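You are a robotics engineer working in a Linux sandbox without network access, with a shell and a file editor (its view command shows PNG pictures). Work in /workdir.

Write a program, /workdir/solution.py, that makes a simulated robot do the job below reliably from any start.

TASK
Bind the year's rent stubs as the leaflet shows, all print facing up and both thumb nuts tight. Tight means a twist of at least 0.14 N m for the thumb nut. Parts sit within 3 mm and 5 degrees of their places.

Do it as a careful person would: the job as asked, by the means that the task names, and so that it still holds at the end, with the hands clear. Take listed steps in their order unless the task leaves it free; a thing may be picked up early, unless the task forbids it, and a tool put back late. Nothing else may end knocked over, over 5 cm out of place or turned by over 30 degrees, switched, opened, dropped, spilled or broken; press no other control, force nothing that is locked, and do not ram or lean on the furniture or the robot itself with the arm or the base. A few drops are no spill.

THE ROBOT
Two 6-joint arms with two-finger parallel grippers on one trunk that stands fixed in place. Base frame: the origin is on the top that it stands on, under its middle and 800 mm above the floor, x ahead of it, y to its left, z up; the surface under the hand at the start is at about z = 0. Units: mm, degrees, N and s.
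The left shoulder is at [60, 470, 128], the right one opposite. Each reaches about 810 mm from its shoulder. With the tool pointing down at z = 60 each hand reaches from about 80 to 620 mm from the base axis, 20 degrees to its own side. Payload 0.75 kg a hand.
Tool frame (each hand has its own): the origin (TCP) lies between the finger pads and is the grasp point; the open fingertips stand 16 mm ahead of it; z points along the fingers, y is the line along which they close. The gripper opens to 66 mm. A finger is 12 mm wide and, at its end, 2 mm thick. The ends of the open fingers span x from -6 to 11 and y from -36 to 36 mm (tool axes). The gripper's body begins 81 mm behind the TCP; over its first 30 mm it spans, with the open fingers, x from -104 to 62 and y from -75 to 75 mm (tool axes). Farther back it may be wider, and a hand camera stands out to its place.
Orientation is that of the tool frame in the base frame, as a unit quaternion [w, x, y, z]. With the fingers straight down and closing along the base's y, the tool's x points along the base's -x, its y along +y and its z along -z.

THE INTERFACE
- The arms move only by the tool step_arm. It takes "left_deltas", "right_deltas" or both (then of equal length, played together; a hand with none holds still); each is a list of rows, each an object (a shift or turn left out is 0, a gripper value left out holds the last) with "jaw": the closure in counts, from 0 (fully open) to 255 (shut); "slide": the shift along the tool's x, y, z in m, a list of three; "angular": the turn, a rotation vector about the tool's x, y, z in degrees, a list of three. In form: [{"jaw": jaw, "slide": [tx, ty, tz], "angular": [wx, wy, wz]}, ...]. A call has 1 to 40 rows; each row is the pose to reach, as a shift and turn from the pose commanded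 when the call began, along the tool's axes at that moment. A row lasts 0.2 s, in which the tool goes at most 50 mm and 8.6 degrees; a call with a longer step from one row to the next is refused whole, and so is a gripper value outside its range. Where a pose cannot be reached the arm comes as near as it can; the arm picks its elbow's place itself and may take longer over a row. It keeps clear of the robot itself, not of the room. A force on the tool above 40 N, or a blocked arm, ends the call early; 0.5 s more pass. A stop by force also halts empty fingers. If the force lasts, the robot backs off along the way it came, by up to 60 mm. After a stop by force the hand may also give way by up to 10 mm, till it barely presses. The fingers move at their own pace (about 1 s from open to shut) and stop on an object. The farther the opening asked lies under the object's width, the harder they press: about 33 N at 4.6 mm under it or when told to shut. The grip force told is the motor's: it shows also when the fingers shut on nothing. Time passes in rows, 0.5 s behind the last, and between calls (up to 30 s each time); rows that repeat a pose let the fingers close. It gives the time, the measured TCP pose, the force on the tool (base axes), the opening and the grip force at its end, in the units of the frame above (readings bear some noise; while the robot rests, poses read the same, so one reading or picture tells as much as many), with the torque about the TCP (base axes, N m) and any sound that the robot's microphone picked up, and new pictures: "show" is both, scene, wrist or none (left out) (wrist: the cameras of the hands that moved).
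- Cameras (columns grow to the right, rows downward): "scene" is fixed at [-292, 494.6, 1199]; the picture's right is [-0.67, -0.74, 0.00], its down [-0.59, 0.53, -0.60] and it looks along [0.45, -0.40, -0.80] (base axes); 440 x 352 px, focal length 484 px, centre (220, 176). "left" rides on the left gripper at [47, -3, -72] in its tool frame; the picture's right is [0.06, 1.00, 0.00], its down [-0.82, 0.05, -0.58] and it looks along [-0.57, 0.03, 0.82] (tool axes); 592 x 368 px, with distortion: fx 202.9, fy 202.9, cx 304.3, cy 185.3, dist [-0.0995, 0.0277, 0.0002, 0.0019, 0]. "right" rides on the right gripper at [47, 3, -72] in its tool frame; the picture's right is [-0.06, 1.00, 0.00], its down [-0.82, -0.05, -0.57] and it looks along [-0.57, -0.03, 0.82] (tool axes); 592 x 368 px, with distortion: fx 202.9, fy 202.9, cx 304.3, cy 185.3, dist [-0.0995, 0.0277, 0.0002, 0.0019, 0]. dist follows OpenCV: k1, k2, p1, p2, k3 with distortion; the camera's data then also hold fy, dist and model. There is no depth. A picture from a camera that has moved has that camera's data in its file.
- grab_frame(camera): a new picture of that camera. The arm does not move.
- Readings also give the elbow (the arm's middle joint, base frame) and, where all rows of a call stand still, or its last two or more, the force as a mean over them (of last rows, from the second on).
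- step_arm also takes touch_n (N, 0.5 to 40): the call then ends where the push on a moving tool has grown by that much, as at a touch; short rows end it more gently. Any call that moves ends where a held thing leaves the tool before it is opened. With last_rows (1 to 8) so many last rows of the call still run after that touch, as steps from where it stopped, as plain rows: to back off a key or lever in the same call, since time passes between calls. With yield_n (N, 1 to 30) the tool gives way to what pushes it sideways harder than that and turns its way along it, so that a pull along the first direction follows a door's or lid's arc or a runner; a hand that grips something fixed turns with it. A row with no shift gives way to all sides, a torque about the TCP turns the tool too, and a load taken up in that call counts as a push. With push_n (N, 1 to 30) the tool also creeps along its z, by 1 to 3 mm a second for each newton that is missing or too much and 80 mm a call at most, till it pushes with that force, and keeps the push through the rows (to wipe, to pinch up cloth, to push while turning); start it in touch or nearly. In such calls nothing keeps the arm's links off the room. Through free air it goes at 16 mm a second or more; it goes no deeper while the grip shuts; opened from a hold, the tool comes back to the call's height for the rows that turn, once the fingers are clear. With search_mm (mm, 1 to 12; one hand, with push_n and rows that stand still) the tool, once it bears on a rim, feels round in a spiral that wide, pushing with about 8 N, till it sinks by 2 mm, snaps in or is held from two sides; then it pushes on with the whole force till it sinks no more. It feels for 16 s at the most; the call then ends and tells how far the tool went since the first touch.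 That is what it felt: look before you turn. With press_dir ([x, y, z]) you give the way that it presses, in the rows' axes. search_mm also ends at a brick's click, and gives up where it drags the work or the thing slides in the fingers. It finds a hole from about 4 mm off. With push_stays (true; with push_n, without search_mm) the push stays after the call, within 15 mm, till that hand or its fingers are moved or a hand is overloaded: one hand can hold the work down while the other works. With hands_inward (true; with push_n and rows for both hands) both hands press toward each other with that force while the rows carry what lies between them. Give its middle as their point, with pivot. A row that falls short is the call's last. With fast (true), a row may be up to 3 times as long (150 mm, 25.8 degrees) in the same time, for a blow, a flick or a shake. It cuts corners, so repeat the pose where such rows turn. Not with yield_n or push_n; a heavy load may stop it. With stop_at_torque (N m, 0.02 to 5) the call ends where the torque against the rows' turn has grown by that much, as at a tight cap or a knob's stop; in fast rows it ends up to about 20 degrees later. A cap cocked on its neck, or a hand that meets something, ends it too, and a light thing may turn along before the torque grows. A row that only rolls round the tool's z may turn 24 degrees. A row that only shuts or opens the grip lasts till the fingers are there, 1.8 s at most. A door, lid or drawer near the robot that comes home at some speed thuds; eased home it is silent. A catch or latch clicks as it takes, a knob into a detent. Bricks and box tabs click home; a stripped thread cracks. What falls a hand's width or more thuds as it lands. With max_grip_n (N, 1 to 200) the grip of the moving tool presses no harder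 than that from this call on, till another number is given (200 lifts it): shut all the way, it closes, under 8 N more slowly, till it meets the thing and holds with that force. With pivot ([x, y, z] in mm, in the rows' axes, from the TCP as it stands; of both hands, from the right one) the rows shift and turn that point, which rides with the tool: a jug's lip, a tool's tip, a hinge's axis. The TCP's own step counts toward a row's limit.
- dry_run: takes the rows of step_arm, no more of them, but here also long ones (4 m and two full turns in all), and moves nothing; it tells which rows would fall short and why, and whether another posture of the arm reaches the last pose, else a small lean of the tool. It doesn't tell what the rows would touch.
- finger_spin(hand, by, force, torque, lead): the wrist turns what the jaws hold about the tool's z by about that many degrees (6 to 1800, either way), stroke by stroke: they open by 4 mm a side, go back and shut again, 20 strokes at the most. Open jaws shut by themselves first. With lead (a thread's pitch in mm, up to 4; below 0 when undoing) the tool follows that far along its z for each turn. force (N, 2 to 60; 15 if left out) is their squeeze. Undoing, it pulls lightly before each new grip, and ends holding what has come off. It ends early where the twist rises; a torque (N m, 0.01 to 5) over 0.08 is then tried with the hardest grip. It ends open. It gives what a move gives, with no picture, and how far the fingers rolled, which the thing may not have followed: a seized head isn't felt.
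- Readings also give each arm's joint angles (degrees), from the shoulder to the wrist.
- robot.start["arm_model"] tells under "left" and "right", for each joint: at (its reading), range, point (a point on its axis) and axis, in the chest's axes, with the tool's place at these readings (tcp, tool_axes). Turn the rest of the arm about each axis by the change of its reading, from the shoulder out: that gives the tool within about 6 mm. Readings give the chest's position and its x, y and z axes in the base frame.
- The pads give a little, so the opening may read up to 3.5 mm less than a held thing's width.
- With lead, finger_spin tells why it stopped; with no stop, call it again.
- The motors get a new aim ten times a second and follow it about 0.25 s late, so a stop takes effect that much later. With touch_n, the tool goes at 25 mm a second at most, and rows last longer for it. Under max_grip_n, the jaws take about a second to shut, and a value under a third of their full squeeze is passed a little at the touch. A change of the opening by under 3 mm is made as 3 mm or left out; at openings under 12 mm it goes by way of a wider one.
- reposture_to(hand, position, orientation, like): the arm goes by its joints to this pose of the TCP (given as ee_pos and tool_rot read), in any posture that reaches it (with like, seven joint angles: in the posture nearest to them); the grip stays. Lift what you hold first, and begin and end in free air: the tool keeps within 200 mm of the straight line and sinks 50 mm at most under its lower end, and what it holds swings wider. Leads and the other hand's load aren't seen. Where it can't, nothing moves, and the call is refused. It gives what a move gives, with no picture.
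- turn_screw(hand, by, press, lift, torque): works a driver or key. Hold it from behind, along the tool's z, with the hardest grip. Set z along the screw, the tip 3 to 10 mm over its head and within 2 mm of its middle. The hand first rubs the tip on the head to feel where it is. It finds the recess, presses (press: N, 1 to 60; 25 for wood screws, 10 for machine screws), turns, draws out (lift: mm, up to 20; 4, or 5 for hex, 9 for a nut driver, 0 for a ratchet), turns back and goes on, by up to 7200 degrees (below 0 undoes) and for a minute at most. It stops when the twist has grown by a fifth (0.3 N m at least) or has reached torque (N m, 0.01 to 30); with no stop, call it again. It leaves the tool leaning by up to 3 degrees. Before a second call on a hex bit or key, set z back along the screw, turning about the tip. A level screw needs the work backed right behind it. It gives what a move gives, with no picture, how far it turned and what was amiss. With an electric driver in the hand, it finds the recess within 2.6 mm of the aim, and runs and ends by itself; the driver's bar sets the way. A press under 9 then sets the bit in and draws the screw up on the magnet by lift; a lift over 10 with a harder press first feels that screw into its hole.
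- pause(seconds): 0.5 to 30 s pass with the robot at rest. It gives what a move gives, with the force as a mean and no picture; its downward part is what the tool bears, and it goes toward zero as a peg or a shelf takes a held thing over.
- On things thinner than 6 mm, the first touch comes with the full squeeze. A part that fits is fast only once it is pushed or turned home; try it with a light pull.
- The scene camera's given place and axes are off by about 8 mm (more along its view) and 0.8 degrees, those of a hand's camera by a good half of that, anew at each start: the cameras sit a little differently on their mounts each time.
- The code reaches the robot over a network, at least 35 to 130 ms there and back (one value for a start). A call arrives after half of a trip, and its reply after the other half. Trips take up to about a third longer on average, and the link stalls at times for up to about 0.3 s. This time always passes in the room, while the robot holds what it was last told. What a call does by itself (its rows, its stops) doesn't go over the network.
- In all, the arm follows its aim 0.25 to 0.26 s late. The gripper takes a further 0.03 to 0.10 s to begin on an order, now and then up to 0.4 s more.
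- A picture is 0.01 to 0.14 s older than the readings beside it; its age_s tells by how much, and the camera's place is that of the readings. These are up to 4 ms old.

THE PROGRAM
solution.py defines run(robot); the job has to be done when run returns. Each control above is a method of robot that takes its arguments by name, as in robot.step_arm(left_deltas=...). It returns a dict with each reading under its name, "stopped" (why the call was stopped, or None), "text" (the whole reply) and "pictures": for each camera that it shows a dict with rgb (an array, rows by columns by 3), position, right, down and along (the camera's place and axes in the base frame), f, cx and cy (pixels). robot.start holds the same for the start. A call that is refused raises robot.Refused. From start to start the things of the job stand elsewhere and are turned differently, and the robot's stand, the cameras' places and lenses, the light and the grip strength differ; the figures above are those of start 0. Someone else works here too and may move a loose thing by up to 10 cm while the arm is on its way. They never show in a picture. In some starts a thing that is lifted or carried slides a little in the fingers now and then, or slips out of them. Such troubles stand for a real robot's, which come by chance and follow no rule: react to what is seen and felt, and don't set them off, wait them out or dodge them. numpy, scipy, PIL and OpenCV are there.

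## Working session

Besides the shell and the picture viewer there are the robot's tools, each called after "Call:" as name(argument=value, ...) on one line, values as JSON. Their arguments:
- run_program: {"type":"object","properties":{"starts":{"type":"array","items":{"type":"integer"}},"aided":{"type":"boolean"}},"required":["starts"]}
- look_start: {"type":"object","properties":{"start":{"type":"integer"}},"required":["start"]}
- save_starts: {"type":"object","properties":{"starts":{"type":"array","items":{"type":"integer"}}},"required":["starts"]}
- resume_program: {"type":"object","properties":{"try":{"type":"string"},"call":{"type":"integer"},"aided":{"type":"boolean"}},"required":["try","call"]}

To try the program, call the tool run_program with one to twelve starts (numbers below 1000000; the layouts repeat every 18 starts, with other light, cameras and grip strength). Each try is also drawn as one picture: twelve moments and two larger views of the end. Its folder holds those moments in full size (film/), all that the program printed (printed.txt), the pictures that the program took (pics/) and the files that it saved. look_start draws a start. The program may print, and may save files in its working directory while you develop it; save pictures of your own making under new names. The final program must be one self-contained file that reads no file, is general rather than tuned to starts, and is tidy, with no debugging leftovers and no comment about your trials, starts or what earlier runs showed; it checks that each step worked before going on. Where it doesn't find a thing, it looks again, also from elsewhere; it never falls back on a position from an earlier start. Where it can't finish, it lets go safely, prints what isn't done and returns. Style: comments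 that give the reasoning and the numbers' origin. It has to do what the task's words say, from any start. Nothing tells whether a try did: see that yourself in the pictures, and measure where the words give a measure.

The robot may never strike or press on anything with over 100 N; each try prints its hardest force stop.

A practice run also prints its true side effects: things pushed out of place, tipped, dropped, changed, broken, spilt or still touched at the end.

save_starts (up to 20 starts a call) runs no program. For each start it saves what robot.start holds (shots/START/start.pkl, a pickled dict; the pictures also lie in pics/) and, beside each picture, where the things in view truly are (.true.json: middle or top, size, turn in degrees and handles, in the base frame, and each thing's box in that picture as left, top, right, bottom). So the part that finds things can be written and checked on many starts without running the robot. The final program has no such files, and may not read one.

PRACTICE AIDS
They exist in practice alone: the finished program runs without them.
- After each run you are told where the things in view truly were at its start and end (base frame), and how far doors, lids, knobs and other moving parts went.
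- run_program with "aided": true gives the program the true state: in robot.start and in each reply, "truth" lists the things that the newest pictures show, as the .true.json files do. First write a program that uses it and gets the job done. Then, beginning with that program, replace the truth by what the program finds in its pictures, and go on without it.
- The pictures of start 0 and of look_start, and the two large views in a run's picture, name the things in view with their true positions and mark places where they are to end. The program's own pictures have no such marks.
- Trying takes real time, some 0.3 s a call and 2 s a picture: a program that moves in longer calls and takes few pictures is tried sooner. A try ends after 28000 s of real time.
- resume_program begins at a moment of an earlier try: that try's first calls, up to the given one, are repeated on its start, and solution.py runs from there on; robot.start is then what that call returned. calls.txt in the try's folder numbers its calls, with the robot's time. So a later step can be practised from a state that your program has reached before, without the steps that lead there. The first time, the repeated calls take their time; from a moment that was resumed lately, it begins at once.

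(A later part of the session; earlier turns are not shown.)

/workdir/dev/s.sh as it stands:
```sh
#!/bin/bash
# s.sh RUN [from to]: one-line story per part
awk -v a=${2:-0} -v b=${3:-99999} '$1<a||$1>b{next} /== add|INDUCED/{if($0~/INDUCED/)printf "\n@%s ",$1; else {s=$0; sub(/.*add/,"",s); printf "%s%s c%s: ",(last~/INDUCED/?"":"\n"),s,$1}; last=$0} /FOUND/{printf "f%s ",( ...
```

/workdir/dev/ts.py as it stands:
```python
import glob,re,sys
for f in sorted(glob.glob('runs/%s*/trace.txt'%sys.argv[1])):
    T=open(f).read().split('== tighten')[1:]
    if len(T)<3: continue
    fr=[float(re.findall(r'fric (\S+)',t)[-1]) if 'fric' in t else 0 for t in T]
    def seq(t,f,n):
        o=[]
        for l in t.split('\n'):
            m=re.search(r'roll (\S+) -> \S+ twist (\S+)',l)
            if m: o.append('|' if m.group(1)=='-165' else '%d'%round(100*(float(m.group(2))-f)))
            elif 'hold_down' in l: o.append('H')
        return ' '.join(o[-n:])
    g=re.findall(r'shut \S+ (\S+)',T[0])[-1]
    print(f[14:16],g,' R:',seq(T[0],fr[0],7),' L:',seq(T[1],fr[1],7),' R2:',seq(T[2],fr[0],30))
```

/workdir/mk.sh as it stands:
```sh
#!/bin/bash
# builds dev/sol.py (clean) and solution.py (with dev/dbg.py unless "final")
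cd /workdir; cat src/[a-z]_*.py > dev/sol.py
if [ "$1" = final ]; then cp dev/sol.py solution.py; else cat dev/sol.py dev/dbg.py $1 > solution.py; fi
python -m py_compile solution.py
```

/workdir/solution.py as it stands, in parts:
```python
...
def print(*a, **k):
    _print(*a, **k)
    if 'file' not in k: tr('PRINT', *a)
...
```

Call:
run_program(starts=[71,72,73,74,75,76,77,78])

```text
start 71: the program ran to its end; ended at 933 s after 578 calls; force stops 0; side effects: none; picture: runs/054_start71/film.png
truly, at the start (base frame, mm): binder back middle [279.0, 20.0, 37.0], turned -160.0 degrees; stub block middle [362.0, 331.0, 14.0], turned -88.0 degrees; divider middle [399.0, -296.0, 16.0], turned -82.0 degrees; stub block middle [285.0, 191.0, 14.0], turned -88.0 degrees; divider middle [298.0, -173.0, 16.0], turned -82.0 degrees; stub block middle [368.0, 195.0, 14.0], turned -88.0 degrees; divider middle [380.0, -162.0, 16.0], turned -82.0 degrees; stub block middle [280.0, 327.0, 14.0], turned -88.0 degrees; divider middle [317.0, -308.0, 16.0], turned -82.0 degrees; binder cover middle [215.0, -181.0, 17.0], turned -82.0 degrees; clamp bar middle [197.0, 324.0, 17.0], turned -88.0 degrees; thumb nut middle [226.0, 226.0, 15.0], turned 172.0 degrees; thumb nut middle [225.0, 163.0, 15.0], turned -99.0 degrees; divider board middle [307.0, -238.0, 8.0], turned -82.0 degrees; binder leaflet middle [583.0, 18.0, 268.0], turned -87.0 degrees; stub board middle [283.0, 257.0, 8.0], turned -88.0 degrees
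truly, at the end (base frame, mm): binder back middle [195.0, 9.0, 37.0], turned -87.0 degrees; stub block middle [195.0, 9.0, 11.0], turned -87.0 degrees; stub block middle [195.0, 9.0, 24.0], turned -86.0 degrees; stub block middle [195.0, 10.0, 36.0], turned -87.0 degrees; divider middle [196.0, 4.0, 42.0], turned -87.0 degrees; stub block middle [196.0, 10.0, 49.0], turned -87.0 degrees; divider middle [196.0, 6.0, 55.0], turned -86.0 degrees; binder cover middle [196.0, 9.0, 57.0], turned -87.0 degrees; clamp bar middle [211.0, 11.0, 61.0], turned -86.0 degrees; thumb nut middle [208.0, 50.0, 70.0], turned 39.0 degrees; thumb nut middle [213.0, -30.0, 70.0], turned 151.0 degrees; stub board middle [278.0, 258.0, 8.0], turned -87.0 degrees; divider board middle [307.0, -238.0, 8.0], turned -82.0 degrees; receipt pad middle [265.0, -557.0, 3.0], turned -85.0 degrees; top left bench drawer middle [191.0, 361.0, -148.0], slid to 0.0 (shut 0.0, open 450.0); postage label printer print button middle [574.0, -342.0, 97.0], slid to -0.0 (shut 0.0, open 2.0)
truly, parts that move: postage label printer print button slides from 0 (shut) to 2 (open) mm: -0 at the start, -0 to -0 on the way, -0 at the end; punch waste drawer slides from 0 (shut) to 120 (open) mm: 0 at the start, 0 to 0 on the way, 0 at the end; top left bench drawer slides from 0 (shut) to 450 (open) mm: 0 at the start, 0 to 0 on the way, 0 at the end
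The stubs are bound and both thumb nuts are tight.
cpu 29

start 72: the program ran to its end; ended at 911 s after 569 calls; force stops 0; side effects: none; picture: runs/054_start72/film.png
truly, at the start (base frame, mm): binder back middle [264.0, -3.0, 37.0], turned -99.0 degrees; stub block middle [391.0, 313.0, 14.0], turned -89.0 degrees; divider middle [358.0, -339.0, 16.0], turned -96.0 degrees; stub block middle [309.0, 176.0, 14.0], turned -89.0 degrees; divider middle [290.0, -195.0, 16.0], turned -96.0 degrees; stub block middle [392.0, 177.0, 14.0], turned -89.0 degrees; divider middle [373.0, -204.0, 16.0], turned -96.0 degrees; stub block middle [308.0, 312.0, 14.0], turned -89.0 degrees; divider middle [276.0, -330.0, 16.0], turned -96.0 degrees; binder cover middle [208.0, -181.0, 17.0], turned -96.0 degrees; clamp bar middle [225.0, 312.0, 17.0], turned -89.0 degrees; thumb nut middle [223.0, 225.0, 15.0], turned 172.0 degrees; thumb nut middle [226.0, 157.0, 15.0], turned -89.0 degrees; divider board middle [283.0, -260.0, 8.0], turned -96.0 degrees; stub board middle [308.0, 242.0, 8.0], turned -89.0 degrees; binder leaflet middle [631.0, -6.0, 268.0], turned -89.0 degrees
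truly, at the end (base frame, mm): binder back middle [199.0, 2.0, 37.0], turned -103.0 degrees; stub block middle [198.0, 2.0, 11.0], turned -103.0 degrees; divider middle [198.0, -3.0, 17.0], turned -103.0 degrees; stub block middle [199.0, 2.0, 24.0], turned -103.0 degrees; divider middle [198.0, -3.0, 30.0], turned -103.0 degrees; stub block middle [199.0, 2.0, 36.0], turned -103.0 degrees; divider middle [198.0, -2.0, 42.0], turned -103.0 degrees; stub block middle [199.0, 2.0, 49.0], turned -103.0 degrees; divider middle [198.0, -3.0, 55.0], turned -103.0 degrees; binder cover middle [200.0, 2.0, 57.0], turned -103.0 degrees; clamp bar middle [214.0, -1.0, 60.0], turned -103.0 degrees; thumb nut middle [223.0, 37.0, 69.0], turned -39.0 degrees; thumb nut middle [205.0, -41.0, 70.0], turned 125.0 degrees; divider board middle [283.0, -260.0, 8.0], turned -96.0 degrees; stub board middle [308.0, 242.0, 8.0], turned -89.0 degrees; receipt pad middle [265.0, -571.0, 3.0], turned -86.0 degrees
truly, parts that move: postage label printer print button slides from 0 (shut) to 2 (open) mm: -0 at the start, -0 to -0 on the way, -0 at the end; punch waste drawer slides from 0 (shut) to 120 (open) mm: 0 at the start, 0 to 0 on the way, 0 at the end
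The stubs are bound and both thumb nuts are tight.
cpu 27

start 73: the program ran to its end; ended at 1085 s after 680 calls; force stops 0; side effects: none; picture: runs/054_start73/film.png
truly, at the start (base frame, mm): binder back middle [304.0, -2.0, 37.0], turned 0.0 degrees; stub block middle [390.0, 352.0, 14.0], turned -87.0 degrees; divider middle [433.0, -292.0, 16.0], turned -85.0 degrees; stub block middle [313.0, 212.0, 14.0], turned -87.0 degrees; divider middle [339.0, -163.0, 16.0], turned -85.0 degrees; stub block middle [396.0, 216.0, 14.0], turned -87.0 degrees; divider middle [422.0, -156.0, 16.0], turned -85.0 degrees; stub block middle [300.0, 388.0, 14.0], turned -111.0 degrees; divider middle [350.0, -298.0, 16.0], turned -85.0 degrees; binder cover middle [256.0, -165.0, 17.0], turned -85.0 degrees; clamp bar middle [224.0, 345.0, 17.0], turned -87.0 degrees; thumb nut middle [229.0, 245.0, 15.0], turned -87.0 degrees; thumb nut middle [231.0, 190.0, 15.0], turned -87.0 degrees; divider board middle [344.0, -228.0, 8.0], turned -85.0 degrees; stub board middle [310.0, 278.0, 8.0], turned -87.0 degrees; binder leaflet middle [622.0, 68.0, 268.0], turned -90.0 degrees
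truly, at the end (base frame, mm): binder back middle [191.0, 24.0, 37.0], turned -98.0 degrees; stub block middle [190.0, 24.0, 11.0], turned -98.0 degrees; divider middle [190.0, 19.0, 17.0], turned -98.0 degrees; stub block middle [190.0, 24.0, 24.0], turned -98.0 degrees; divider middle [190.0, 19.0, 30.0], turned -98.0 degrees; stub block middle [191.0, 24.0, 36.0], turned -98.0 degrees; divider middle [190.0, 19.0, 42.0], turned -98.0 degrees; stub block middle [191.0, 23.0, 49.0], turned -98.0 degrees; divider middle [191.0, 19.0, 55.0], turned -98.0 degrees; binder cover middle [192.0, 24.0, 57.0], turned -98.0 degrees; clamp bar middle [205.0, 22.0, 60.0], turned -98.0 degrees; thumb nut middle [200.0, -18.0, 70.0], turned 155.0 degrees; thumb nut middle [211.0, 61.0, 69.0], turned -90.0 degrees; stub board middle [310.0, 278.0, 8.0], turned -87.0 degrees; divider board middle [344.0, -228.0, 8.0], turned -85.0 degrees; top left bench drawer middle [218.0, 381.0, -148.0], slid to 0.0 (shut 0.0, open 450.0)
truly, parts that move: top left bench drawer slides from 0 (shut) to 450 (open) mm: 0 at the start, 0 to 0 on the way, 0 at the end; postage label printer print button slides from 0 (shut) to 2 (open) mm: -0 at the start, -0 to -0 on the way, -0 at the end; punch waste drawer slides from 0 (shut) to 120 (open) mm: 0 at the start, 0 to 0 on the way, 0 at the end
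The stubs are bound and both thumb nuts are tight.
cpu 37

start 74: the program ran to its end; ended at 1004 s after 603 calls; force stops 0; side effects: none; picture: runs/054_start74/film.png
truly, at the start (base frame, mm): binder back middle [242.0, 22.0, 37.0], turned -21.0 degrees; stub block middle [371.0, 331.0, 14.0], turned -91.0 degrees; divider middle [322.0, -321.0, 16.0], turned -98.0 degrees; stub block middle [286.0, 196.0, 14.0], turned -91.0 degrees; divider middle [259.0, -174.0, 16.0], turned -98.0 degrees; stub block middle [369.0, 195.0, 14.0], turned -91.0 degrees; divider middle [341.0, -186.0, 16.0], turned -98.0 degrees; stub block middle [288.0, 332.0, 14.0], turned -91.0 degrees; divider middle [240.0, -309.0, 16.0], turned -98.0 degrees; binder cover middle [177.0, -158.0, 17.0], turned -98.0 degrees; clamp bar middle [205.0, 333.0, 17.0], turned -91.0 degrees; thumb nut middle [230.0, 235.0, 15.0], turned 99.0 degrees; thumb nut middle [209.0, 170.0, 15.0], turned 115.0 degrees; divider board middle [250.0, -239.0, 8.0], turned -98.0 degrees; binder leaflet middle [571.0, 37.0, 268.0], turned -88.0 degrees; stub board middle [287.0, 262.0, 8.0], turned -91.0 degrees
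truly, at the end (base frame, mm): binder back middle [193.0, 22.0, 37.0], turned -100.0 degrees; stub block middle [194.0, 22.0, 11.0], turned -101.0 degrees; stub block middle [193.0, 21.0, 24.0], turned -100.0 degrees; stub block middle [193.0, 21.0, 36.0], turned -101.0 degrees; stub block middle [193.0, 21.0, 49.0], turned -100.0 degrees; binder cover middle [194.0, 21.0, 57.0], turned -100.0 degrees; clamp bar middle [208.0, 20.0, 61.0], turned -100.0 degrees; thumb nut middle [201.0, -20.0, 70.0], turned -5.0 degrees; thumb nut middle [215.0, 58.0, 69.0], turned -51.0 degrees; divider board middle [250.0, -239.0, 8.0], turned -98.0 degrees; stub board middle [290.0, 262.0, 8.0], turned -91.0 degrees; receipt pad middle [223.0, -550.0, 3.0], turned -88.0 degrees; top left bench drawer middle [201.0, 370.0, -148.0], slid to 0.0 (shut 0.0, open 450.0); postage label printer print button middle [544.0, -353.0, 97.0], slid to -0.0 (shut 0.0, open 2.0); punch waste drawer middle [526.0, 481.0, 12.0], slid to 0.0 (shut 0.0, open 120.0); postage label printer middle [577.0, -325.0, 48.0], turned -91.0 degrees
truly, parts that move: postage label printer print button slides from 0 (shut) to 2 (open) mm: -0 at the start, -0 to -0 on the way, -0 at the end; punch waste drawer slides from 0 (shut) to 120 (open) mm: 0 at the start, 0 to 0 on the way, 0 at the end; top left bench drawer slides from 0 (shut) to 450 (open) mm: 0 at the start, 0 to 0 on the way, 0 at the end
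The stubs are bound and both thumb nuts are tight.
cpu 28

start 75: the program ran to its end; ended at 928 s after 593 calls; force stops 0; side effects: none; picture: runs/054_start75/film.png
truly, at the start (base frame, mm): binder back middle [265.0, 52.0, 37.0], turned 5.0 degrees; stub block middle [347.0, 363.0, 14.0], turned -84.0 degrees; divider middle [404.0, -258.0, 16.0], turned -79.0 degrees; stub block middle [280.0, 218.0, 14.0], turned -84.0 degrees; divider middle [296.0, -140.0, 16.0], turned -79.0 degrees; stub block middle [362.0, 228.0, 14.0], turned -84.0 degrees; divider middle [378.0, -124.0, 16.0], turned -79.0 degrees; stub block middle [264.0, 354.0, 14.0], turned -84.0 degrees; divider middle [322.0, -274.0, 16.0], turned -79.0 degrees; binder cover middle [214.0, -152.0, 17.0], turned -79.0 degrees; clamp bar middle [182.0, 344.0, 17.0], turned -84.0 degrees; thumb nut middle [193.0, 245.0, 15.0], turned -84.0 degrees; thumb nut middle [220.0, 179.0, 15.0], turned 3.0 degrees; stub board middle [272.0, 284.0, 8.0], turned -84.0 degrees; divider board middle [309.0, -204.0, 8.0], turned -79.0 degrees; binder leaflet middle [603.0, 101.0, 268.0], turned -85.0 degrees
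truly, at the end (base frame, mm): binder back middle [199.0, 31.0, 37.0], turned -89.0 degrees; stub block middle [198.0, 31.0, 11.0], turned -89.0 degrees; stub block middle [199.0, 30.0, 24.0], turned -89.0 degrees; stub block middle [198.0, 31.0, 36.0], turned -89.0 degrees; stub block middle [199.0, 30.0, 49.0], turned -89.0 degrees; divider middle [199.0, 26.0, 55.0], turned -89.0 degrees; binder cover middle [199.0, 32.0, 57.0], turned -88.0 degrees; clamp bar middle [214.0, 31.0, 61.0], turned -88.0 degrees; thumb nut middle [215.0, -9.0, 70.0], turned -172.0 degrees; thumb nut middle [213.0, 71.0, 69.0], turned -158.0 degrees; stub board middle [272.0, 284.0, 8.0], turned -84.0 degrees; divider board middle [309.0, -204.0, 8.0], turned -79.0 degrees; receipt pad middle [311.0, -530.0, 3.0], turned -81.0 degrees; top left bench drawer middle [174.0, 381.0, -148.0], slid to 0.0 (shut 0.0, open 450.0); punch waste drawer middle [482.0, 531.0, 12.0], slid to 0.0 (shut 0.0, open 120.0); postage label printer print button middle [605.0, -293.0, 97.0], slid to -0.0 (shut 0.0, open 2.0)
truly, parts that move: punch waste drawer slides from 0 (shut) to 120 (open) mm: 0 at the start, 0 to 0 on the way, 0 at the end; top left bench drawer slides from 0 (shut) to 450 (open) mm: 0 at the start, 0 to 0 on the way, 0 at the end; postage label printer print button slides from 0 (shut) to 2 (open) mm: -0 at the start, -0 to -0 on the way, -0 at the end
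The stubs are bound and both thumb nuts are tight.
cpu 27

start 76: the program ran to its end; ended at 1067 s after 639 calls; force stops 0; side effects: none; picture: runs/054_start76/film.png
truly, at the start (base frame, mm): binder back middle [268.0, 31.0, 37.0], turned 122.0 degrees; stub block middle [370.0, 341.0, 14.0], turned -87.0 degrees; divider middle [401.0, -276.0, 16.0], turned -81.0 degrees; stub block middle [293.0, 201.0, 14.0], turned -87.0 degrees; divider middle [298.0, -154.0, 16.0], turned -81.0 degrees; stub block middle [376.0, 205.0, 14.0], turned -87.0 degrees; divider middle [380.0, -141.0, 16.0], turned -81.0 degrees; stub block middle [261.0, 387.0, 14.0], turned 84.0 degrees; divider middle [319.0, -289.0, 16.0], turned -81.0 degrees; binder cover middle [215.0, -163.0, 17.0], turned -81.0 degrees; clamp bar middle [204.0, 334.0, 17.0], turned -87.0 degrees; thumb nut middle [208.0, 234.0, 15.0], turned -87.0 degrees; thumb nut middle [211.0, 179.0, 15.0], turned -87.0 degrees; stub board middle [290.0, 267.0, 8.0], turned -87.0 degrees; divider board middle [308.0, -219.0, 8.0], turned -81.0 degrees; binder leaflet middle [618.0, 66.0, 268.0], turned -87.0 degrees
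truly, at the end (base frame, mm): binder back middle [207.0, 26.0, 37.0], turned -99.0 degrees; stub block middle [208.0, 26.0, 11.0], turned -98.0 degrees; stub block middle [207.0, 27.0, 24.0], turned -98.0 degrees; divider middle [208.0, 22.0, 30.0], turned -99.0 degrees; stub block middle [207.0, 27.0, 36.0], turned -99.0 degrees; stub block middle [207.0, 26.0, 49.0], turned -99.0 degrees; divider middle [207.0, 21.0, 55.0], turned -98.0 degrees; binder cover middle [208.0, 27.0, 57.0], turned -99.0 degrees; clamp bar middle [222.0, 25.0, 60.0], turned -98.0 degrees; thumb nut middle [216.0, -16.0, 69.0], turned 106.0 degrees; thumb nut middle [228.0, 63.0, 69.0], turned 44.0 degrees; stub board middle [290.0, 267.0, 8.0], turned -87.0 degrees; divider board middle [308.0, -219.0, 8.0], turned -81.0 degrees; receipt pad middle [274.0, -547.0, 3.0], turned -84.0 degrees; postage label printer print button middle [583.0, -331.0, 97.0], slid to -0.0 (shut 0.0, open 2.0); punch waste drawer middle [516.0, 500.0, 12.0], slid to 0.0 (shut 0.0, open 120.0)
truly, parts that move: punch waste drawer slides from 0 (shut) to 120 (open) mm: 0 at the start, 0 to 0 on the way, 0 at the end; postage label printer print button slides from 0 (shut) to 2 (open) mm: -0 at the start, -0 to -0 on the way, -0 at the end; calculator one key slides from 0 (shut) to 2 (open) mm: -0 at the start, -0 to -0 on the way, -0 at the end; label roll lid turns from 0 (shut) to 100 (open) degrees: -0 at the start, -0 to -0 on the way, -0 at the end
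The stubs are bound and both thumb nuts are tight.
cpu 35

start 77: the program ran to its end; ended at 940 s after 581 calls; force stops 0; side effects: none; picture: runs/054_start77/film.png
truly, at the start (base frame, mm): binder back middle [281.0, 8.0, 37.0], turned 154.0 degrees; stub block middle [380.0, 331.0, 14.0], turned -88.0 degrees; divider middle [416.0, -287.0, 16.0], turned -82.0 degrees; stub block middle [301.0, 193.0, 14.0], turned -88.0 degrees; divider middle [315.0, -164.0, 16.0], turned -82.0 degrees; stub block middle [384.0, 195.0, 14.0], turned -88.0 degrees; divider middle [397.0, -152.0, 16.0], turned -82.0 degrees; stub block middle [294.0, 374.0, 14.0], turned -68.0 degrees; divider middle [333.0, -299.0, 16.0], turned -82.0 degrees; binder cover middle [232.0, -171.0, 17.0], turned -82.0 degrees; clamp bar middle [214.0, 326.0, 17.0], turned -88.0 degrees; thumb nut middle [217.0, 226.0, 15.0], turned -88.0 degrees; thumb nut middle [224.0, 184.0, 15.0], turned 56.0 degrees; divider board middle [324.0, -229.0, 8.0], turned -82.0 degrees; stub board middle [299.0, 259.0, 8.0], turned -88.0 degrees; binder leaflet middle [626.0, 45.0, 268.0], turned -92.0 degrees
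truly, at the end (base frame, mm): binder back middle [194.0, 9.0, 37.0], turned -89.0 degrees; stub block middle [194.0, 8.0, 11.0], turned -89.0 degrees; divider middle [194.0, 4.0, 18.0], turned -89.0 degrees; stub block middle [194.0, 8.0, 24.0], turned -89.0 degrees; divider middle [194.0, 4.0, 30.0], turned -88.0 degrees; stub block middle [193.0, 9.0, 36.0], turned -89.0 degrees; divider middle [193.0, 4.0, 42.0], turned -89.0 degrees; stub block middle [193.0, 9.0, 49.0], turned -89.0 degrees; divider middle [193.0, 5.0, 55.0], turned -89.0 degrees; binder cover middle [193.0, 9.0, 57.0], turned -89.0 degrees; clamp bar middle [210.0, 9.0, 61.0], turned -89.0 degrees; thumb nut middle [208.0, 49.0, 70.0], turned 153.0 degrees; thumb nut middle [209.0, -31.0, 70.0], turned -38.0 degrees; stub board middle [298.0, 260.0, 8.0], turned -89.0 degrees; divider board middle [324.0, -229.0, 8.0], turned -82.0 degrees; top left bench drawer middle [209.0, 363.0, -148.0], slid to 0.0 (shut 0.0, open 450.0)
truly, parts that move: postage label printer print button slides from 0 (shut) to 2 (open) mm: -0 at the start, -0 to -0 on the way, -0 at the end; punch waste drawer slides from 0 (shut) to 120 (open) mm: 0 at the start, 0 to 0 on the way, 0 at the end; top left bench drawer slides from 0 (shut) to 450 (open) mm: 0 at the start, 0 to 0 on the way, 0 at the end
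The stubs are bound and both thumb nuts are tight.
cpu 28

start 78: the program ran to its end; ended at 934 s after 589 calls; force stops 0; side effects: none; picture: runs/054_start78/film.png
truly, at the start (base frame, mm): binder back middle [276.0, 47.0, 37.0], turned -30.0 degrees; stub block middle [397.0, 349.0, 14.0], turned -92.0 degrees; divider middle [346.0, -292.0, 16.0], turned -94.0 degrees; stub block middle [308.0, 216.0, 14.0], turned -92.0 degrees; divider middle [273.0, -151.0, 16.0], turned -94.0 degrees; stub block middle [391.0, 213.0, 14.0], turned -92.0 degrees; divider middle [356.0, -157.0, 16.0], turned -94.0 degrees; stub block middle [314.0, 352.0, 14.0], turned -92.0 degrees; divider middle [263.0, -286.0, 16.0], turned -94.0 degrees; binder cover middle [191.0, -140.0, 17.0], turned -94.0 degrees; clamp bar middle [231.0, 356.0, 17.0], turned -92.0 degrees; thumb nut middle [249.0, 274.0, 15.0], turned -12.0 degrees; thumb nut middle [254.0, 204.0, 15.0], turned 43.0 degrees; divider board middle [268.0, -216.0, 8.0], turned -94.0 degrees; stub board middle [311.0, 282.0, 8.0], turned -92.0 degrees; binder leaflet middle [623.0, 36.0, 268.0], turned -91.0 degrees
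truly, at the end (base frame, mm): binder back middle [201.0, 40.0, 37.0], turned -96.0 degrees; stub block middle [202.0, 40.0, 11.0], turned -96.0 degrees; stub block middle [201.0, 40.0, 24.0], turned -96.0 degrees; divider middle [201.0, 35.0, 30.0], turned -96.0 degrees; stub block middle [202.0, 40.0, 36.0], turned -96.0 degrees; divider middle [202.0, 35.0, 42.0], turned -96.0 degrees; stub block middle [202.0, 40.0, 49.0], turned -96.0 degrees; divider middle [202.0, 36.0, 55.0], turned -95.0 degrees; binder cover middle [201.0, 40.0, 57.0], turned -96.0 degrees; clamp bar middle [217.0, 38.0, 60.0], turned -95.0 degrees; thumb nut middle [212.0, -2.0, 69.0], turned -179.0 degrees; thumb nut middle [220.0, 78.0, 69.0], turned -141.0 degrees; stub board middle [311.0, 282.0, 8.0], turned -92.0 degrees; divider board middle [268.0, -216.0, 8.0], turned -94.0 degrees; receipt pad middle [227.0, -528.0, 3.0], turned -89.0 degrees; postage label printer print button middle [552.0, -339.0, 97.0], slid to -0.0 (shut 0.0, open 2.0)
truly, parts that move: postage label printer print button slides from 0 (shut) to 2 (open) mm: -0 at the start, -0 to -0 on the way, -0 at the end; punch waste drawer slides from 0 (shut) to 120 (open) mm: 0 at the start, 0 to 0 on the way, 0 at the end
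The stubs are bound and both thumb nuts are tight.
cpu 28
```

```bash
cd /workdir; python dev/ts.py 054 | cut -c1-200; for s in 71 72 73 74 75 76 77 78; do echo "-- $s"; dev/s.sh 054_start$s | grep -v ": c thr[0-9]* IN1 $\|^fetch si si $\|: draw sh c thr[0-9]* IN1 $\|: f c thr[0-9]* IN1 $" | cut -c1-160; done
```

```text
71 33.7  R: 3 | 9 10 10 24 21  L: | -1 9 12 18 16 21  R2: H | 16 20 22
72 33.2  R: 2 12 15 16 16 18 20  L: 6 12 17 20 | 15 18  R2: H | 25 22
73 24.3  R: -3 -1 | 0 6 16 20  L: 18 | 18 16 16 18 19  R2: H | 12 17 19
74 33.0  R: | 1 7 8 19 | 21  L: 8 3 10 9 18 | 18  R2: H | 19 19
75 33.0  R: 0 | 1 7 12 19 16  L: 3 | 0 7 8 16 21  R2: H | 11 10 H | 19 19
76 30.4  R: 12 18 10 15 16 | 17  L: 3 6 | 7 12 20 19  R2: H | 3 13 17 H | 33
77 32.7  R: | 6 9 15 16 20 18  L: 3 -2 | 0 3 18 22  R2: H | 23 25
78 33.2  R: 12 11 14 14 | 18 20  L: 13 15 12 | 10 17 19  R2: H | 23 38
-- 71
 ['pink stub block'] c67: c sh c thr83 IN1 
-- 72
 ['pink stub block'] c67: c sh c thr83 IN1 
-- 73
 ['pink stub block'] c67: c sh c thr83 IN1 
 ['blue divider'] c261: c thr269 DROP f c HAND thr310 IN1 
 ['clamp bar'] c345: f c thr355 m rub IN1 
 ['left thumb nut'] c413: f c thr423 DROP f ru c thr444 IN1 
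-- 74
 ['pink stub block'] c67: c sh c si c thr92 IN1 
 ['cover'] c291: c thr299 m IN1 
-- 75
 ['pink stub block'] c67: c sh c thr83 IN1 
 ['left thumb nut'] c345: f c thr356 IN1 DROP 
-- 76
 ['pink stub block'] c73: c sh c thr89 IN1 
 ['yellow divider'] c159: c thr167 DROP rub IN1 
 ['clamp bar'] c310: f c thr320 DROP f c thr339 IN1 
 ['left thumb nut'] c380: f c thr390 IN1 DROP 
-- 77
 ['pink stub block'] c67: c sh c sh c thr91 IN1 
 ['right thumb nut'] c323: f c thr333 m IN1 
-- 78
 ['pink stub block'] c67: c sh c thr83 IN1 
```

```bash
cd /workdir && grep -h -o "heard: .*" runs/04[2-6]*/trace.txt runs/054*/trace.txt | cut -c1-40 | sort | uniq -c; ./mk.sh final; wc -l solution.py; python -m pyflakes solution.py 2>&1 | head -3; grep -n -i "open(\"\|open('\|pickle\|imwrite\|truth\|print(" solution.py; grep -n -i "trial\|start [0-9]\|run [0-9]\|TODO\|debug" solution.py
```

```text
      1 heard: thud | stopped in row 17 (right h
      1 heard: thud | stopped in row 7 (left han
1739 solution.py
python3.13: No module named pyflakes
1735:        print("The stubs are bound and both thumb nuts are tight.")
1738:        print(f"Stopped: {reason}. Not done: {', '.join(left + ['tightening the thumb nuts'])}.")
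```

Call:
run_program(starts=[79,80,81,82,83,84,85,86])

```text
start 79: the program ran to its end; ended at 964 s after 623 calls; force stops 0; side effects: none; picture: runs/055_start79/film.png
truly, at the start (base frame, mm): binder back middle [273.0, -45.0, 37.0], turned 150.0 degrees; stub block middle [388.0, 295.0, 14.0], turned -90.0 degrees; divider middle [367.0, -361.0, 16.0], turned -90.0 degrees; stub block middle [305.0, 159.0, 14.0], turned -90.0 degrees; divider middle [284.0, -225.0, 16.0], turned -90.0 degrees; stub block middle [388.0, 159.0, 14.0], turned -90.0 degrees; divider middle [367.0, -225.0, 16.0], turned -90.0 degrees; stub block middle [305.0, 295.0, 14.0], turned -90.0 degrees; divider middle [284.0, -361.0, 16.0], turned -90.0 degrees; binder cover middle [201.0, -220.0, 17.0], turned -90.0 degrees; clamp bar middle [222.0, 295.0, 17.0], turned -90.0 degrees; thumb nut middle [222.0, 195.0, 15.0], turned -90.0 degrees; thumb nut middle [222.0, 140.0, 15.0], turned -90.0 degrees; stub board middle [305.0, 225.0, 8.0], turned -90.0 degrees; divider board middle [284.0, -290.0, 8.0], turned -90.0 degrees; binder leaflet middle [625.0, -16.0, 268.0], turned -93.0 degrees
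truly, at the end (base frame, mm): binder back middle [191.0, -27.0, 37.0], turned -94.0 degrees; stub block middle [191.0, -28.0, 11.0], turned -94.0 degrees; stub block middle [190.0, -27.0, 24.0], turned -94.0 degrees; stub block middle [191.0, -28.0, 36.0], turned -94.0 degrees; stub block middle [191.0, -28.0, 49.0], turned -94.0 degrees; binder cover middle [192.0, -26.0, 57.0], turned -94.0 degrees; clamp bar middle [206.0, -27.0, 60.0], turned -94.0 degrees; thumb nut middle [209.0, 12.0, 69.0], turned 103.0 degrees; thumb nut middle [203.0, -68.0, 70.0], turned 154.0 degrees; divider board middle [284.0, -290.0, 8.0], turned -90.0 degrees; stub board middle [305.0, 225.0, 8.0], turned -90.0 degrees; receipt pad middle [254.0, -588.0, 3.0], turned -87.0 degrees; punch waste drawer middle [541.0, 447.0, 12.0], slid to 0.0 (shut 0.0, open 120.0); postage label printer middle [603.0, -358.0, 48.0], turned -90.0 degrees; heavy hole punch middle [578.0, 447.0, 52.0], turned -90.0 degrees
truly, parts that move: punch waste drawer slides from 0 (shut) to 120 (open) mm: 0 at the start, 0 to 0 on the way, 0 at the end; postage label printer print button slides from 0 (shut) to 2 (open) mm: -0 at the start, -0 to -0 on the way, -0 at the end
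The stubs are bound and both thumb nuts are tight.

start 80: the program ran to its end; ended at 983 s after 609 calls; force stops 0; side effects: none; picture: runs/055_start80/film.png
truly, at the start (base frame, mm): binder back middle [232.0, -30.0, 37.0], turned -159.0 degrees; stub block middle [273.0, 318.0, 14.0], turned -76.0 degrees; divider middle [426.0, -304.0, 16.0], turned -68.0 degrees; stub block middle [227.0, 166.0, 14.0], turned -76.0 degrees; divider middle [299.0, -208.0, 16.0], turned -68.0 degrees; stub block middle [307.0, 187.0, 14.0], turned -76.0 degrees; divider middle [376.0, -177.0, 16.0], turned -68.0 degrees; stub block middle [193.0, 298.0, 14.0], turned -76.0 degrees; divider middle [349.0, -335.0, 16.0], turned -68.0 degrees; binder cover middle [220.0, -235.0, 17.0], turned -68.0 degrees; clamp bar middle [112.0, 277.0, 17.0], turned -76.0 degrees; thumb nut middle [137.0, 180.0, 15.0], turned -76.0 degrees; thumb nut middle [151.0, 127.0, 15.0], turned -76.0 degrees; binder leaflet middle [547.0, 85.0, 268.0], turned -74.0 degrees; leaflet riser middle [529.0, 80.0, 68.0], turned -74.0 degrees; stub board middle [210.0, 230.0, 8.0], turned -76.0 degrees
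truly, at the end (base frame, mm): binder back middle [204.0, -34.0, 37.0], turned -78.0 degrees; stub block middle [204.0, -34.0, 11.0], turned -77.0 degrees; divider middle [205.0, -39.0, 18.0], turned -77.0 degrees; stub block middle [204.0, -35.0, 24.0], turned -77.0 degrees; stub block middle [204.0, -33.0, 36.0], turned -78.0 degrees; divider middle [205.0, -38.0, 42.0], turned -78.0 degrees; stub block middle [204.0, -34.0, 49.0], turned -78.0 degrees; divider middle [206.0, -39.0, 55.0], turned -77.0 degrees; binder cover middle [205.0, -34.0, 57.0], turned -78.0 degrees; clamp bar middle [219.0, -30.0, 60.0], turned -77.0 degrees; thumb nut middle [210.0, 8.0, 69.0], turned 93.0 degrees; thumb nut middle [227.0, -70.0, 70.0], turned 169.0 degrees; stub board middle [210.0, 230.0, 8.0], turned -76.0 degrees; divider board middle [323.0, -269.0, 8.0], turned -68.0 degrees; punch waste drawer middle [384.0, 503.0, 12.0], slid to 0.0 (shut 0.0, open 120.0); receipt pad middle [361.0, -571.0, 3.0], turned -73.0 degrees
truly, parts that move: punch waste drawer slides from 0 (shut) to 120 (open) mm: 0 at the start, 0 to 0 on the way, 0 at the end; postage label printer print button slides from 0 (shut) to 2 (open) mm: -0 at the start, -0 to -0 on the way, -0 at the end
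The stubs are bound and both thumb nuts are tight.

start 81: the program ran to its end; ended at 988 s after 629 calls; force stops 0; side effects: none; picture: runs/055_start81/film.png
truly, at the start (base frame, mm): binder back middle [309.0, -13.0, 37.0], turned -34.0 degrees; stub block middle [431.0, 287.0, 14.0], turned -94.0 degrees; divider middle [398.0, -362.0, 16.0], turned -97.0 degrees; stub block middle [340.0, 156.0, 14.0], turned -94.0 degrees; divider middle [332.0, -217.0, 16.0], turned -97.0 degrees; stub block middle [422.0, 151.0, 14.0], turned -94.0 degrees; divider middle [415.0, -227.0, 16.0], turned -97.0 degrees; stub block middle [348.0, 292.0, 14.0], turned -94.0 degrees; divider middle [316.0, -352.0, 16.0], turned -97.0 degrees; binder cover middle [250.0, -203.0, 17.0], turned -97.0 degrees; clamp bar middle [265.0, 297.0, 17.0], turned -94.0 degrees; thumb nut middle [259.0, 197.0, 15.0], turned -94.0 degrees; thumb nut middle [275.0, 128.0, 15.0], turned -121.0 degrees; divider board middle [324.0, -282.0, 8.0], turned -97.0 degrees; stub board middle [344.0, 222.0, 8.0], turned -94.0 degrees; binder leaflet middle [621.0, -12.0, 268.0], turned -94.0 degrees
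truly, at the end (base frame, mm): binder back middle [201.0, -12.0, 37.0], turned -99.0 degrees; stub block middle [201.0, -12.0, 11.0], turned -100.0 degrees; stub block middle [201.0, -11.0, 24.0], turned -100.0 degrees; divider middle [200.0, -16.0, 30.0], turned -99.0 degrees; stub block middle [202.0, -11.0, 36.0], turned -100.0 degrees; divider middle [201.0, -15.0, 42.0], turned -99.0 degrees; stub block middle [201.0, -12.0, 49.0], turned -100.0 degrees; divider middle [201.0, -16.0, 55.0], turned -100.0 degrees; binder cover middle [202.0, -11.0, 57.0], turned -99.0 degrees; clamp bar middle [217.0, -13.0, 61.0], turned -99.0 degrees; thumb nut middle [209.0, -54.0, 70.0], turned 162.0 degrees; thumb nut middle [223.0, 25.0, 69.0], turned 68.0 degrees; divider board middle [323.0, -283.0, 8.0], turned -97.0 degrees; stub board middle [344.0, 222.0, 8.0], turned -94.0 degrees; postage label printer print button middle [572.0, -404.0, 97.0], slid to -0.0 (shut 0.0, open 2.0); punch waste drawer middle [593.0, 429.0, 12.0], slid to 0.0 (shut 0.0, open 120.0)
truly, parts that move: postage label printer print button slides from 0 (shut) to 2 (open) mm: -0 at the start, -0 to -0 on the way, -0 at the end; punch waste drawer slides from 0 (shut) to 120 (open) mm: 0 at the start, 0 to 0 on the way, 0 at the end
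The stubs are bound and both thumb nuts are tight.

start 82: the program ran to its end; ended at 962 s after 610 calls; force stops 0; side effects: none; picture: runs/055_start82/film.png
truly, at the start (base frame, mm): binder back middle [333.0, -50.0, 37.0], turned -88.0 degrees; stub block middle [352.0, 281.0, 14.0], turned -83.0 degrees; divider middle [431.0, -364.0, 16.0], turned -84.0 degrees; stub block middle [285.0, 136.0, 14.0], turned -83.0 degrees; divider middle [335.0, -237.0, 16.0], turned -84.0 degrees; stub block middle [368.0, 146.0, 14.0], turned -83.0 degrees; divider middle [417.0, -229.0, 16.0], turned -84.0 degrees; stub block middle [269.0, 271.0, 14.0], turned -83.0 degrees; divider middle [348.0, -373.0, 16.0], turned -84.0 degrees; binder cover middle [252.0, -241.0, 17.0], turned -84.0 degrees; clamp bar middle [187.0, 261.0, 17.0], turned -83.0 degrees; thumb nut middle [225.0, 173.0, 15.0], turned -113.0 degrees; thumb nut middle [205.0, 107.0, 15.0], turned -83.0 degrees; stub board middle [278.0, 202.0, 8.0], turned -83.0 degrees; binder leaflet middle [616.0, 19.0, 268.0], turned -85.0 degrees; leaflet riser middle [597.0, 18.0, 68.0], turned -85.0 degrees
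truly, at the end (base frame, mm): binder back middle [197.0, -42.0, 37.0], turned -91.0 degrees; stub block middle [197.0, -41.0, 11.0], turned -91.0 degrees; divider middle [197.0, -47.0, 17.0], turned -91.0 degrees; stub block middle [198.0, -41.0, 24.0], turned -91.0 degrees; stub block middle [197.0, -41.0, 36.0], turned -92.0 degrees; stub block middle [197.0, -41.0, 49.0], turned -91.0 degrees; divider middle [197.0, -46.0, 55.0], turned -91.0 degrees; binder cover middle [198.0, -41.0, 57.0], turned -91.0 degrees; clamp bar middle [212.0, -41.0, 60.0], turned -91.0 degrees; thumb nut middle [213.0, -2.0, 69.0], turned 84.0 degrees; thumb nut middle [211.0, -82.0, 69.0], turned 142.0 degrees; stub board middle [278.0, 202.0, 8.0], turned -83.0 degrees; divider board middle [341.0, -302.0, 8.0], turned -84.0 degrees; punch waste drawer middle [486.0, 450.0, 12.0], slid to 0.0 (shut 0.0, open 120.0); receipt pad middle [323.0, -612.0, 3.0], turned -80.0 degrees; heavy hole punch middle [522.0, 454.0, 52.0], turned -83.0 degrees
truly, parts that move: punch waste drawer slides from 0 (shut) to 120 (open) mm: 0 at the start, 0 to 0 on the way, 0 at the end; postage label printer print button slides from 0 (shut) to 2 (open) mm: -0 at the start, -0 to -0 on the way, -0 at the end
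The stubs are bound and both thumb nuts are tight.

start 83: the program ran to its end; ended at 937 s after 591 calls; force stops 0; side effects: none; picture: runs/055_start83/film.png
truly, at the start (base frame, mm): binder back middle [244.0, 16.0, 37.0], turned 150.0 degrees; stub block middle [366.0, 348.0, 14.0], turned -88.0 degrees; divider middle [414.0, -285.0, 16.0], turned -78.0 degrees; stub block middle [287.0, 209.0, 14.0], turned -88.0 degrees; divider middle [305.0, -169.0, 16.0], turned -78.0 degrees; stub block middle [370.0, 212.0, 14.0], turned -88.0 degrees; divider middle [386.0, -152.0, 16.0], turned -78.0 degrees; stub block middle [283.0, 345.0, 14.0], turned -88.0 degrees; divider middle [332.0, -302.0, 16.0], turned -78.0 degrees; binder cover middle [223.0, -181.0, 17.0], turned -78.0 degrees; clamp bar middle [200.0, 343.0, 17.0], turned -88.0 degrees; thumb nut middle [203.0, 243.0, 15.0], turned -88.0 degrees; thumb nut middle [220.0, 181.0, 15.0], turned -40.0 degrees; stub board middle [285.0, 275.0, 8.0], turned -88.0 degrees; binder leaflet middle [606.0, 39.0, 268.0], turned -87.0 degrees; leaflet riser middle [587.0, 37.0, 68.0], turned -87.0 degrees
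truly, at the end (base frame, mm): binder back middle [202.0, 13.0, 37.0], turned -85.0 degrees; stub block middle [203.0, 13.0, 11.0], turned -85.0 degrees; divider middle [202.0, 8.0, 18.0], turned -85.0 degrees; stub block middle [202.0, 14.0, 24.0], turned -85.0 degrees; stub block middle [202.0, 13.0, 36.0], turned -85.0 degrees; stub block middle [201.0, 13.0, 49.0], turned -85.0 degrees; binder cover middle [202.0, 14.0, 57.0], turned -85.0 degrees; clamp bar middle [218.0, 14.0, 61.0], turned -85.0 degrees; thumb nut middle [221.0, -25.0, 70.0], turned -178.0 degrees; thumb nut middle [213.0, 54.0, 69.0], turned 174.0 degrees; stub board middle [285.0, 275.0, 8.0], turned -88.0 degrees; divider board middle [318.0, -233.0, 8.0], turned -78.0 degrees; receipt pad middle [257.0, -539.0, 3.0], turned -85.0 degrees; postage label printer print button middle [569.0, -328.0, 97.0], slid to -0.0 (shut 0.0, open 2.0); calculator four key middle [281.0, -674.0, 20.0], slid to -0.0 (shut 0.0, open 2.0); calculator one key middle [253.0, -677.0, 17.0], slid to -0.0 (shut 0.0, open 2.0)
truly, parts that move: postage label printer print button slides from 0 (shut) to 2 (open) mm: -0 at the start, -0 to -0 on the way, -0 at the end; punch waste drawer slides from 0 (shut) to 120 (open) mm: 0 at the start, 0 to 0 on the way, 0 at the end; calculator four key slides from 0 (shut) to 2 (open) mm: -0 at the start, -0 to -0 on the way, -0 at the end; calculator one key slides from 0 (shut) to 2 (open) mm: -0 at the start, -0 to -0 on the way, -0 at the end
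The stubs are bound and both thumb nuts are tight.

start 84: the program ran to its end; ended at 936 s after 592 calls; force stops 0; side effects: none; picture: runs/055_start84/film.png
truly, at the start (base frame, mm): binder back middle [296.0, -22.0, 37.0], turned -96.0 degrees; stub block middle [345.0, 306.0, 14.0], turned -83.0 degrees; divider middle [417.0, -321.0, 16.0], turned -79.0 degrees; stub block middle [278.0, 161.0, 14.0], turned -83.0 degrees; divider middle [309.0, -204.0, 16.0], turned -79.0 degrees; stub block middle [361.0, 171.0, 14.0], turned -83.0 degrees; divider middle [390.0, -187.0, 16.0], turned -79.0 degrees; stub block middle [262.0, 297.0, 14.0], turned -83.0 degrees; divider middle [336.0, -337.0, 16.0], turned -79.0 degrees; binder cover middle [227.0, -216.0, 17.0], turned -79.0 degrees; clamp bar middle [180.0, 287.0, 17.0], turned -83.0 degrees; thumb nut middle [192.0, 187.0, 15.0], turned -83.0 degrees; thumb nut middle [216.0, 136.0, 15.0], turned -79.0 degrees; divider board middle [322.0, -268.0, 8.0], turned -79.0 degrees; stub board middle [271.0, 227.0, 8.0], turned -83.0 degrees; binder leaflet middle [617.0, 33.0, 268.0], turned -81.0 degrees
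truly, at the end (base frame, mm): binder back middle [201.0, -34.0, 37.0], turned -82.0 degrees; stub block middle [202.0, -35.0, 11.0], turned -82.0 degrees; stub block middle [200.0, -34.0, 24.0], turned -82.0 degrees; stub block middle [202.0, -34.0, 36.0], turned -82.0 degrees; stub block middle [201.0, -34.0, 49.0], turned -82.0 degrees; divider middle [203.0, -38.0, 55.0], turned -82.0 degrees; binder cover middle [202.0, -33.0, 57.0], turned -82.0 degrees; clamp bar middle [216.0, -31.0, 61.0], turned -81.0 degrees; thumb nut middle [222.0, -72.0, 70.0], turned 175.0 degrees; thumb nut middle [210.0, 8.0, 69.0], turned 147.0 degrees; stub board middle [271.0, 227.0, 8.0], turned -83.0 degrees; divider board middle [322.0, -268.0, 8.0], turned -79.0 degrees; top left bench drawer middle [171.0, 323.0, -148.0], slid to 0.0 (shut 0.0, open 450.0); receipt pad middle [315.0, -586.0, 3.0], turned -80.0 degrees; punch waste drawer middle [479.0, 475.0, 12.0], slid to 0.0 (shut 0.0, open 120.0); heavy hole punch middle [516.0, 480.0, 52.0], turned -83.0 degrees
truly, parts that move: punch lever turns from 0 (shut) to 60 (open) degrees: -0 at the start, -0 to -0 on the way, -0 at the end; postage label printer print button slides from 0 (shut) to 2 (open) mm: -0 at the start, -0 to -0 on the way, -0 at the end; punch waste drawer slides from 0 (shut) to 120 (open) mm: 0 at the start, 0 to 0 on the way, 0 at the end; top left bench drawer slides from 0 (shut) to 450 (open) mm: 0 at the start, 0 to 0 on the way, 0 at the end
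The stubs are bound and both thumb nuts are tight.

start 85: the program ran to its end; ended at 960 s after 612 calls; force stops 0; side effects: none; picture: runs/055_start85/film.png
truly, at the start (base frame, mm): binder back middle [251.0, -20.0, 37.0], turned -76.0 degrees; stub block middle [296.0, 315.0, 14.0], turned -82.0 degrees; divider middle [371.0, -332.0, 16.0], turned -86.0 degrees; stub block middle [233.0, 169.0, 14.0], turned -82.0 degrees; divider middle [279.0, -202.0, 16.0], turned -86.0 degrees; stub block middle [316.0, 181.0, 14.0], turned -82.0 degrees; divider middle [361.0, -196.0, 16.0], turned -86.0 degrees; stub block middle [214.0, 303.0, 14.0], turned -82.0 degrees; divider middle [288.0, -338.0, 16.0], turned -86.0 degrees; binder cover middle [196.0, -203.0, 17.0], turned -86.0 degrees; clamp bar middle [132.0, 291.0, 17.0], turned -82.0 degrees; thumb nut middle [163.0, 210.0, 15.0], turned 135.0 degrees; thumb nut middle [154.0, 138.0, 15.0], turned -82.0 degrees; binder leaflet middle [569.0, 57.0, 268.0], turned -89.0 degrees; leaflet riser middle [551.0, 57.0, 68.0], turned -89.0 degrees; divider board middle [283.0, -267.0, 8.0], turned -86.0 degrees
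truly, at the end (base frame, mm): binder back middle [195.0, -20.0, 37.0], turned -89.0 degrees; stub block middle [194.0, -21.0, 11.0], turned -88.0 degrees; stub block middle [195.0, -20.0, 24.0], turned -88.0 degrees; stub block middle [195.0, -20.0, 36.0], turned -89.0 degrees; stub block middle [195.0, -20.0, 49.0], turned -88.0 degrees; binder cover middle [195.0, -21.0, 57.0], turned -89.0 degrees; clamp bar middle [211.0, -20.0, 60.0], turned -89.0 degrees; thumb nut middle [211.0, -60.0, 70.0], turned 7.0 degrees; thumb nut middle [209.0, 20.0, 69.0], turned 84.0 degrees; stub board middle [223.0, 234.0, 8.0], turned -82.0 degrees; divider board middle [283.0, -267.0, 8.0], turned -86.0 degrees; punch waste drawer middle [425.0, 488.0, 12.0], slid to 0.0 (shut 0.0, open 120.0); top left bench drawer middle [122.0, 327.0, -148.0], slid to 0.0 (shut 0.0, open 450.0); receipt pad middle [290.0, -578.0, 3.0], turned -79.0 degrees; heavy hole punch middle [462.0, 493.0, 52.0], turned -82.0 degrees; punch lever middle [520.0, 501.0, 288.0], turned to -0.0 degrees (shut 0.0, open 60.0)
truly, parts that move: punch lever turns from 0 (shut) to 60 (open) degrees: -0 at the start, -0 to -0 on the way, -0 at the end; postage label printer print button slides from 0 (shut) to 2 (open) mm: -0 at the start, -0 to -0 on the way, -0 at the end; punch waste drawer slides from 0 (shut) to 120 (open) mm: 0 at the start, 0 to 0 on the way, 0 at the end; top left bench drawer slides from 0 (shut) to 450 (open) mm: 0 at the start, 0 to 0 on the way, 0 at the end
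The stubs are bound and both thumb nuts are tight.

start 86: the program ran to its end; ended at 1094 s after 699 calls; force stops 0; side effects: none; picture: runs/055_start86/film.png
truly, at the start (base frame, mm): binder back middle [334.0, 11.0, 37.0], turned 49.0 degrees; stub block middle [351.0, 329.0, 14.0], turned -81.0 degrees; divider middle [454.0, -307.0, 16.0], turned -80.0 degrees; stub block middle [290.0, 182.0, 14.0], turned -81.0 degrees; divider middle [349.0, -187.0, 16.0], turned -80.0 degrees; stub block middle [372.0, 195.0, 14.0], turned -81.0 degrees; divider middle [431.0, -173.0, 16.0], turned -80.0 degrees; stub block middle [269.0, 316.0, 14.0], turned -81.0 degrees; divider middle [372.0, -321.0, 16.0], turned -80.0 degrees; binder cover middle [266.0, -196.0, 17.0], turned -80.0 degrees; clamp bar middle [187.0, 303.0, 17.0], turned -81.0 degrees; thumb nut middle [203.0, 204.0, 15.0], turned -81.0 degrees; thumb nut middle [216.0, 166.0, 15.0], turned -1.0 degrees; stub board middle [280.0, 247.0, 8.0], turned -81.0 degrees; binder leaflet middle [580.0, 46.0, 268.0], turned -80.0 degrees; leaflet riser middle [561.0, 43.0, 68.0], turned -80.0 degrees
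truly, at the end (base frame, mm): binder back middle [205.0, -16.0, 37.0], turned -89.0 degrees; stub block middle [205.0, -15.0, 11.0], turned -89.0 degrees; divider middle [205.0, -20.0, 18.0], turned -89.0 degrees; stub block middle [206.0, -15.0, 24.0], turned -89.0 degrees; divider middle [206.0, -19.0, 30.0], turned -89.0 degrees; stub block middle [206.0, -15.0, 36.0], turned -89.0 degrees; divider middle [205.0, -20.0, 42.0], turned -89.0 degrees; stub block middle [206.0, -15.0, 49.0], turned -89.0 degrees; divider middle [206.0, -19.0, 55.0], turned -89.0 degrees; binder cover middle [206.0, -16.0, 57.0], turned -88.0 degrees; clamp bar middle [220.0, -14.0, 60.0], turned -88.0 degrees; thumb nut middle [221.0, -55.0, 70.0], turned 148.0 degrees; thumb nut middle [219.0, 25.0, 69.0], turned 158.0 degrees; stub board middle [280.0, 247.0, 8.0], turned -81.0 degrees; divider board middle [360.0, -251.0, 8.0], turned -80.0 degrees; receipt pad middle [357.0, -564.0, 3.0], turned -78.0 degrees
truly, parts that move: punch waste drawer slides from 0 (shut) to 120 (open) mm: 0 at the start, 0 to 0 on the way, 0 at the end; postage label printer print button slides from 0 (shut) to 2 (open) mm: -0 at the start, -0 to -0 on the way, -0 at the end
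The stubs are bound and both thumb nuts are tight.
```

```bash
cd /workdir; cmp solution.py runs/055_start86/solution.py && echo same; ls -d runs/05[5-9]*; ls runs/055_start86; cut -d' ' -f4- runs/055_start86/calls.txt | sort | uniq -c; python - <<'E'
import cv2,numpy as np
ims=[cv2.imread(f'runs/055_start{s}/film.png') for s in range(79,87)]
print(ims[0].shape)
E
```

```text
same
runs/055_start79
runs/055_start80
runs/055_start81
runs/055_start82
runs/055_start83
runs/055_start84
runs/055_start85
runs/055_start86
calls.txt
film
film.png
pics
printed.txt
solution.py
    147 grab_frame
      8 reposture_to
    544 step_arm
(1000, 1280, 3)
```

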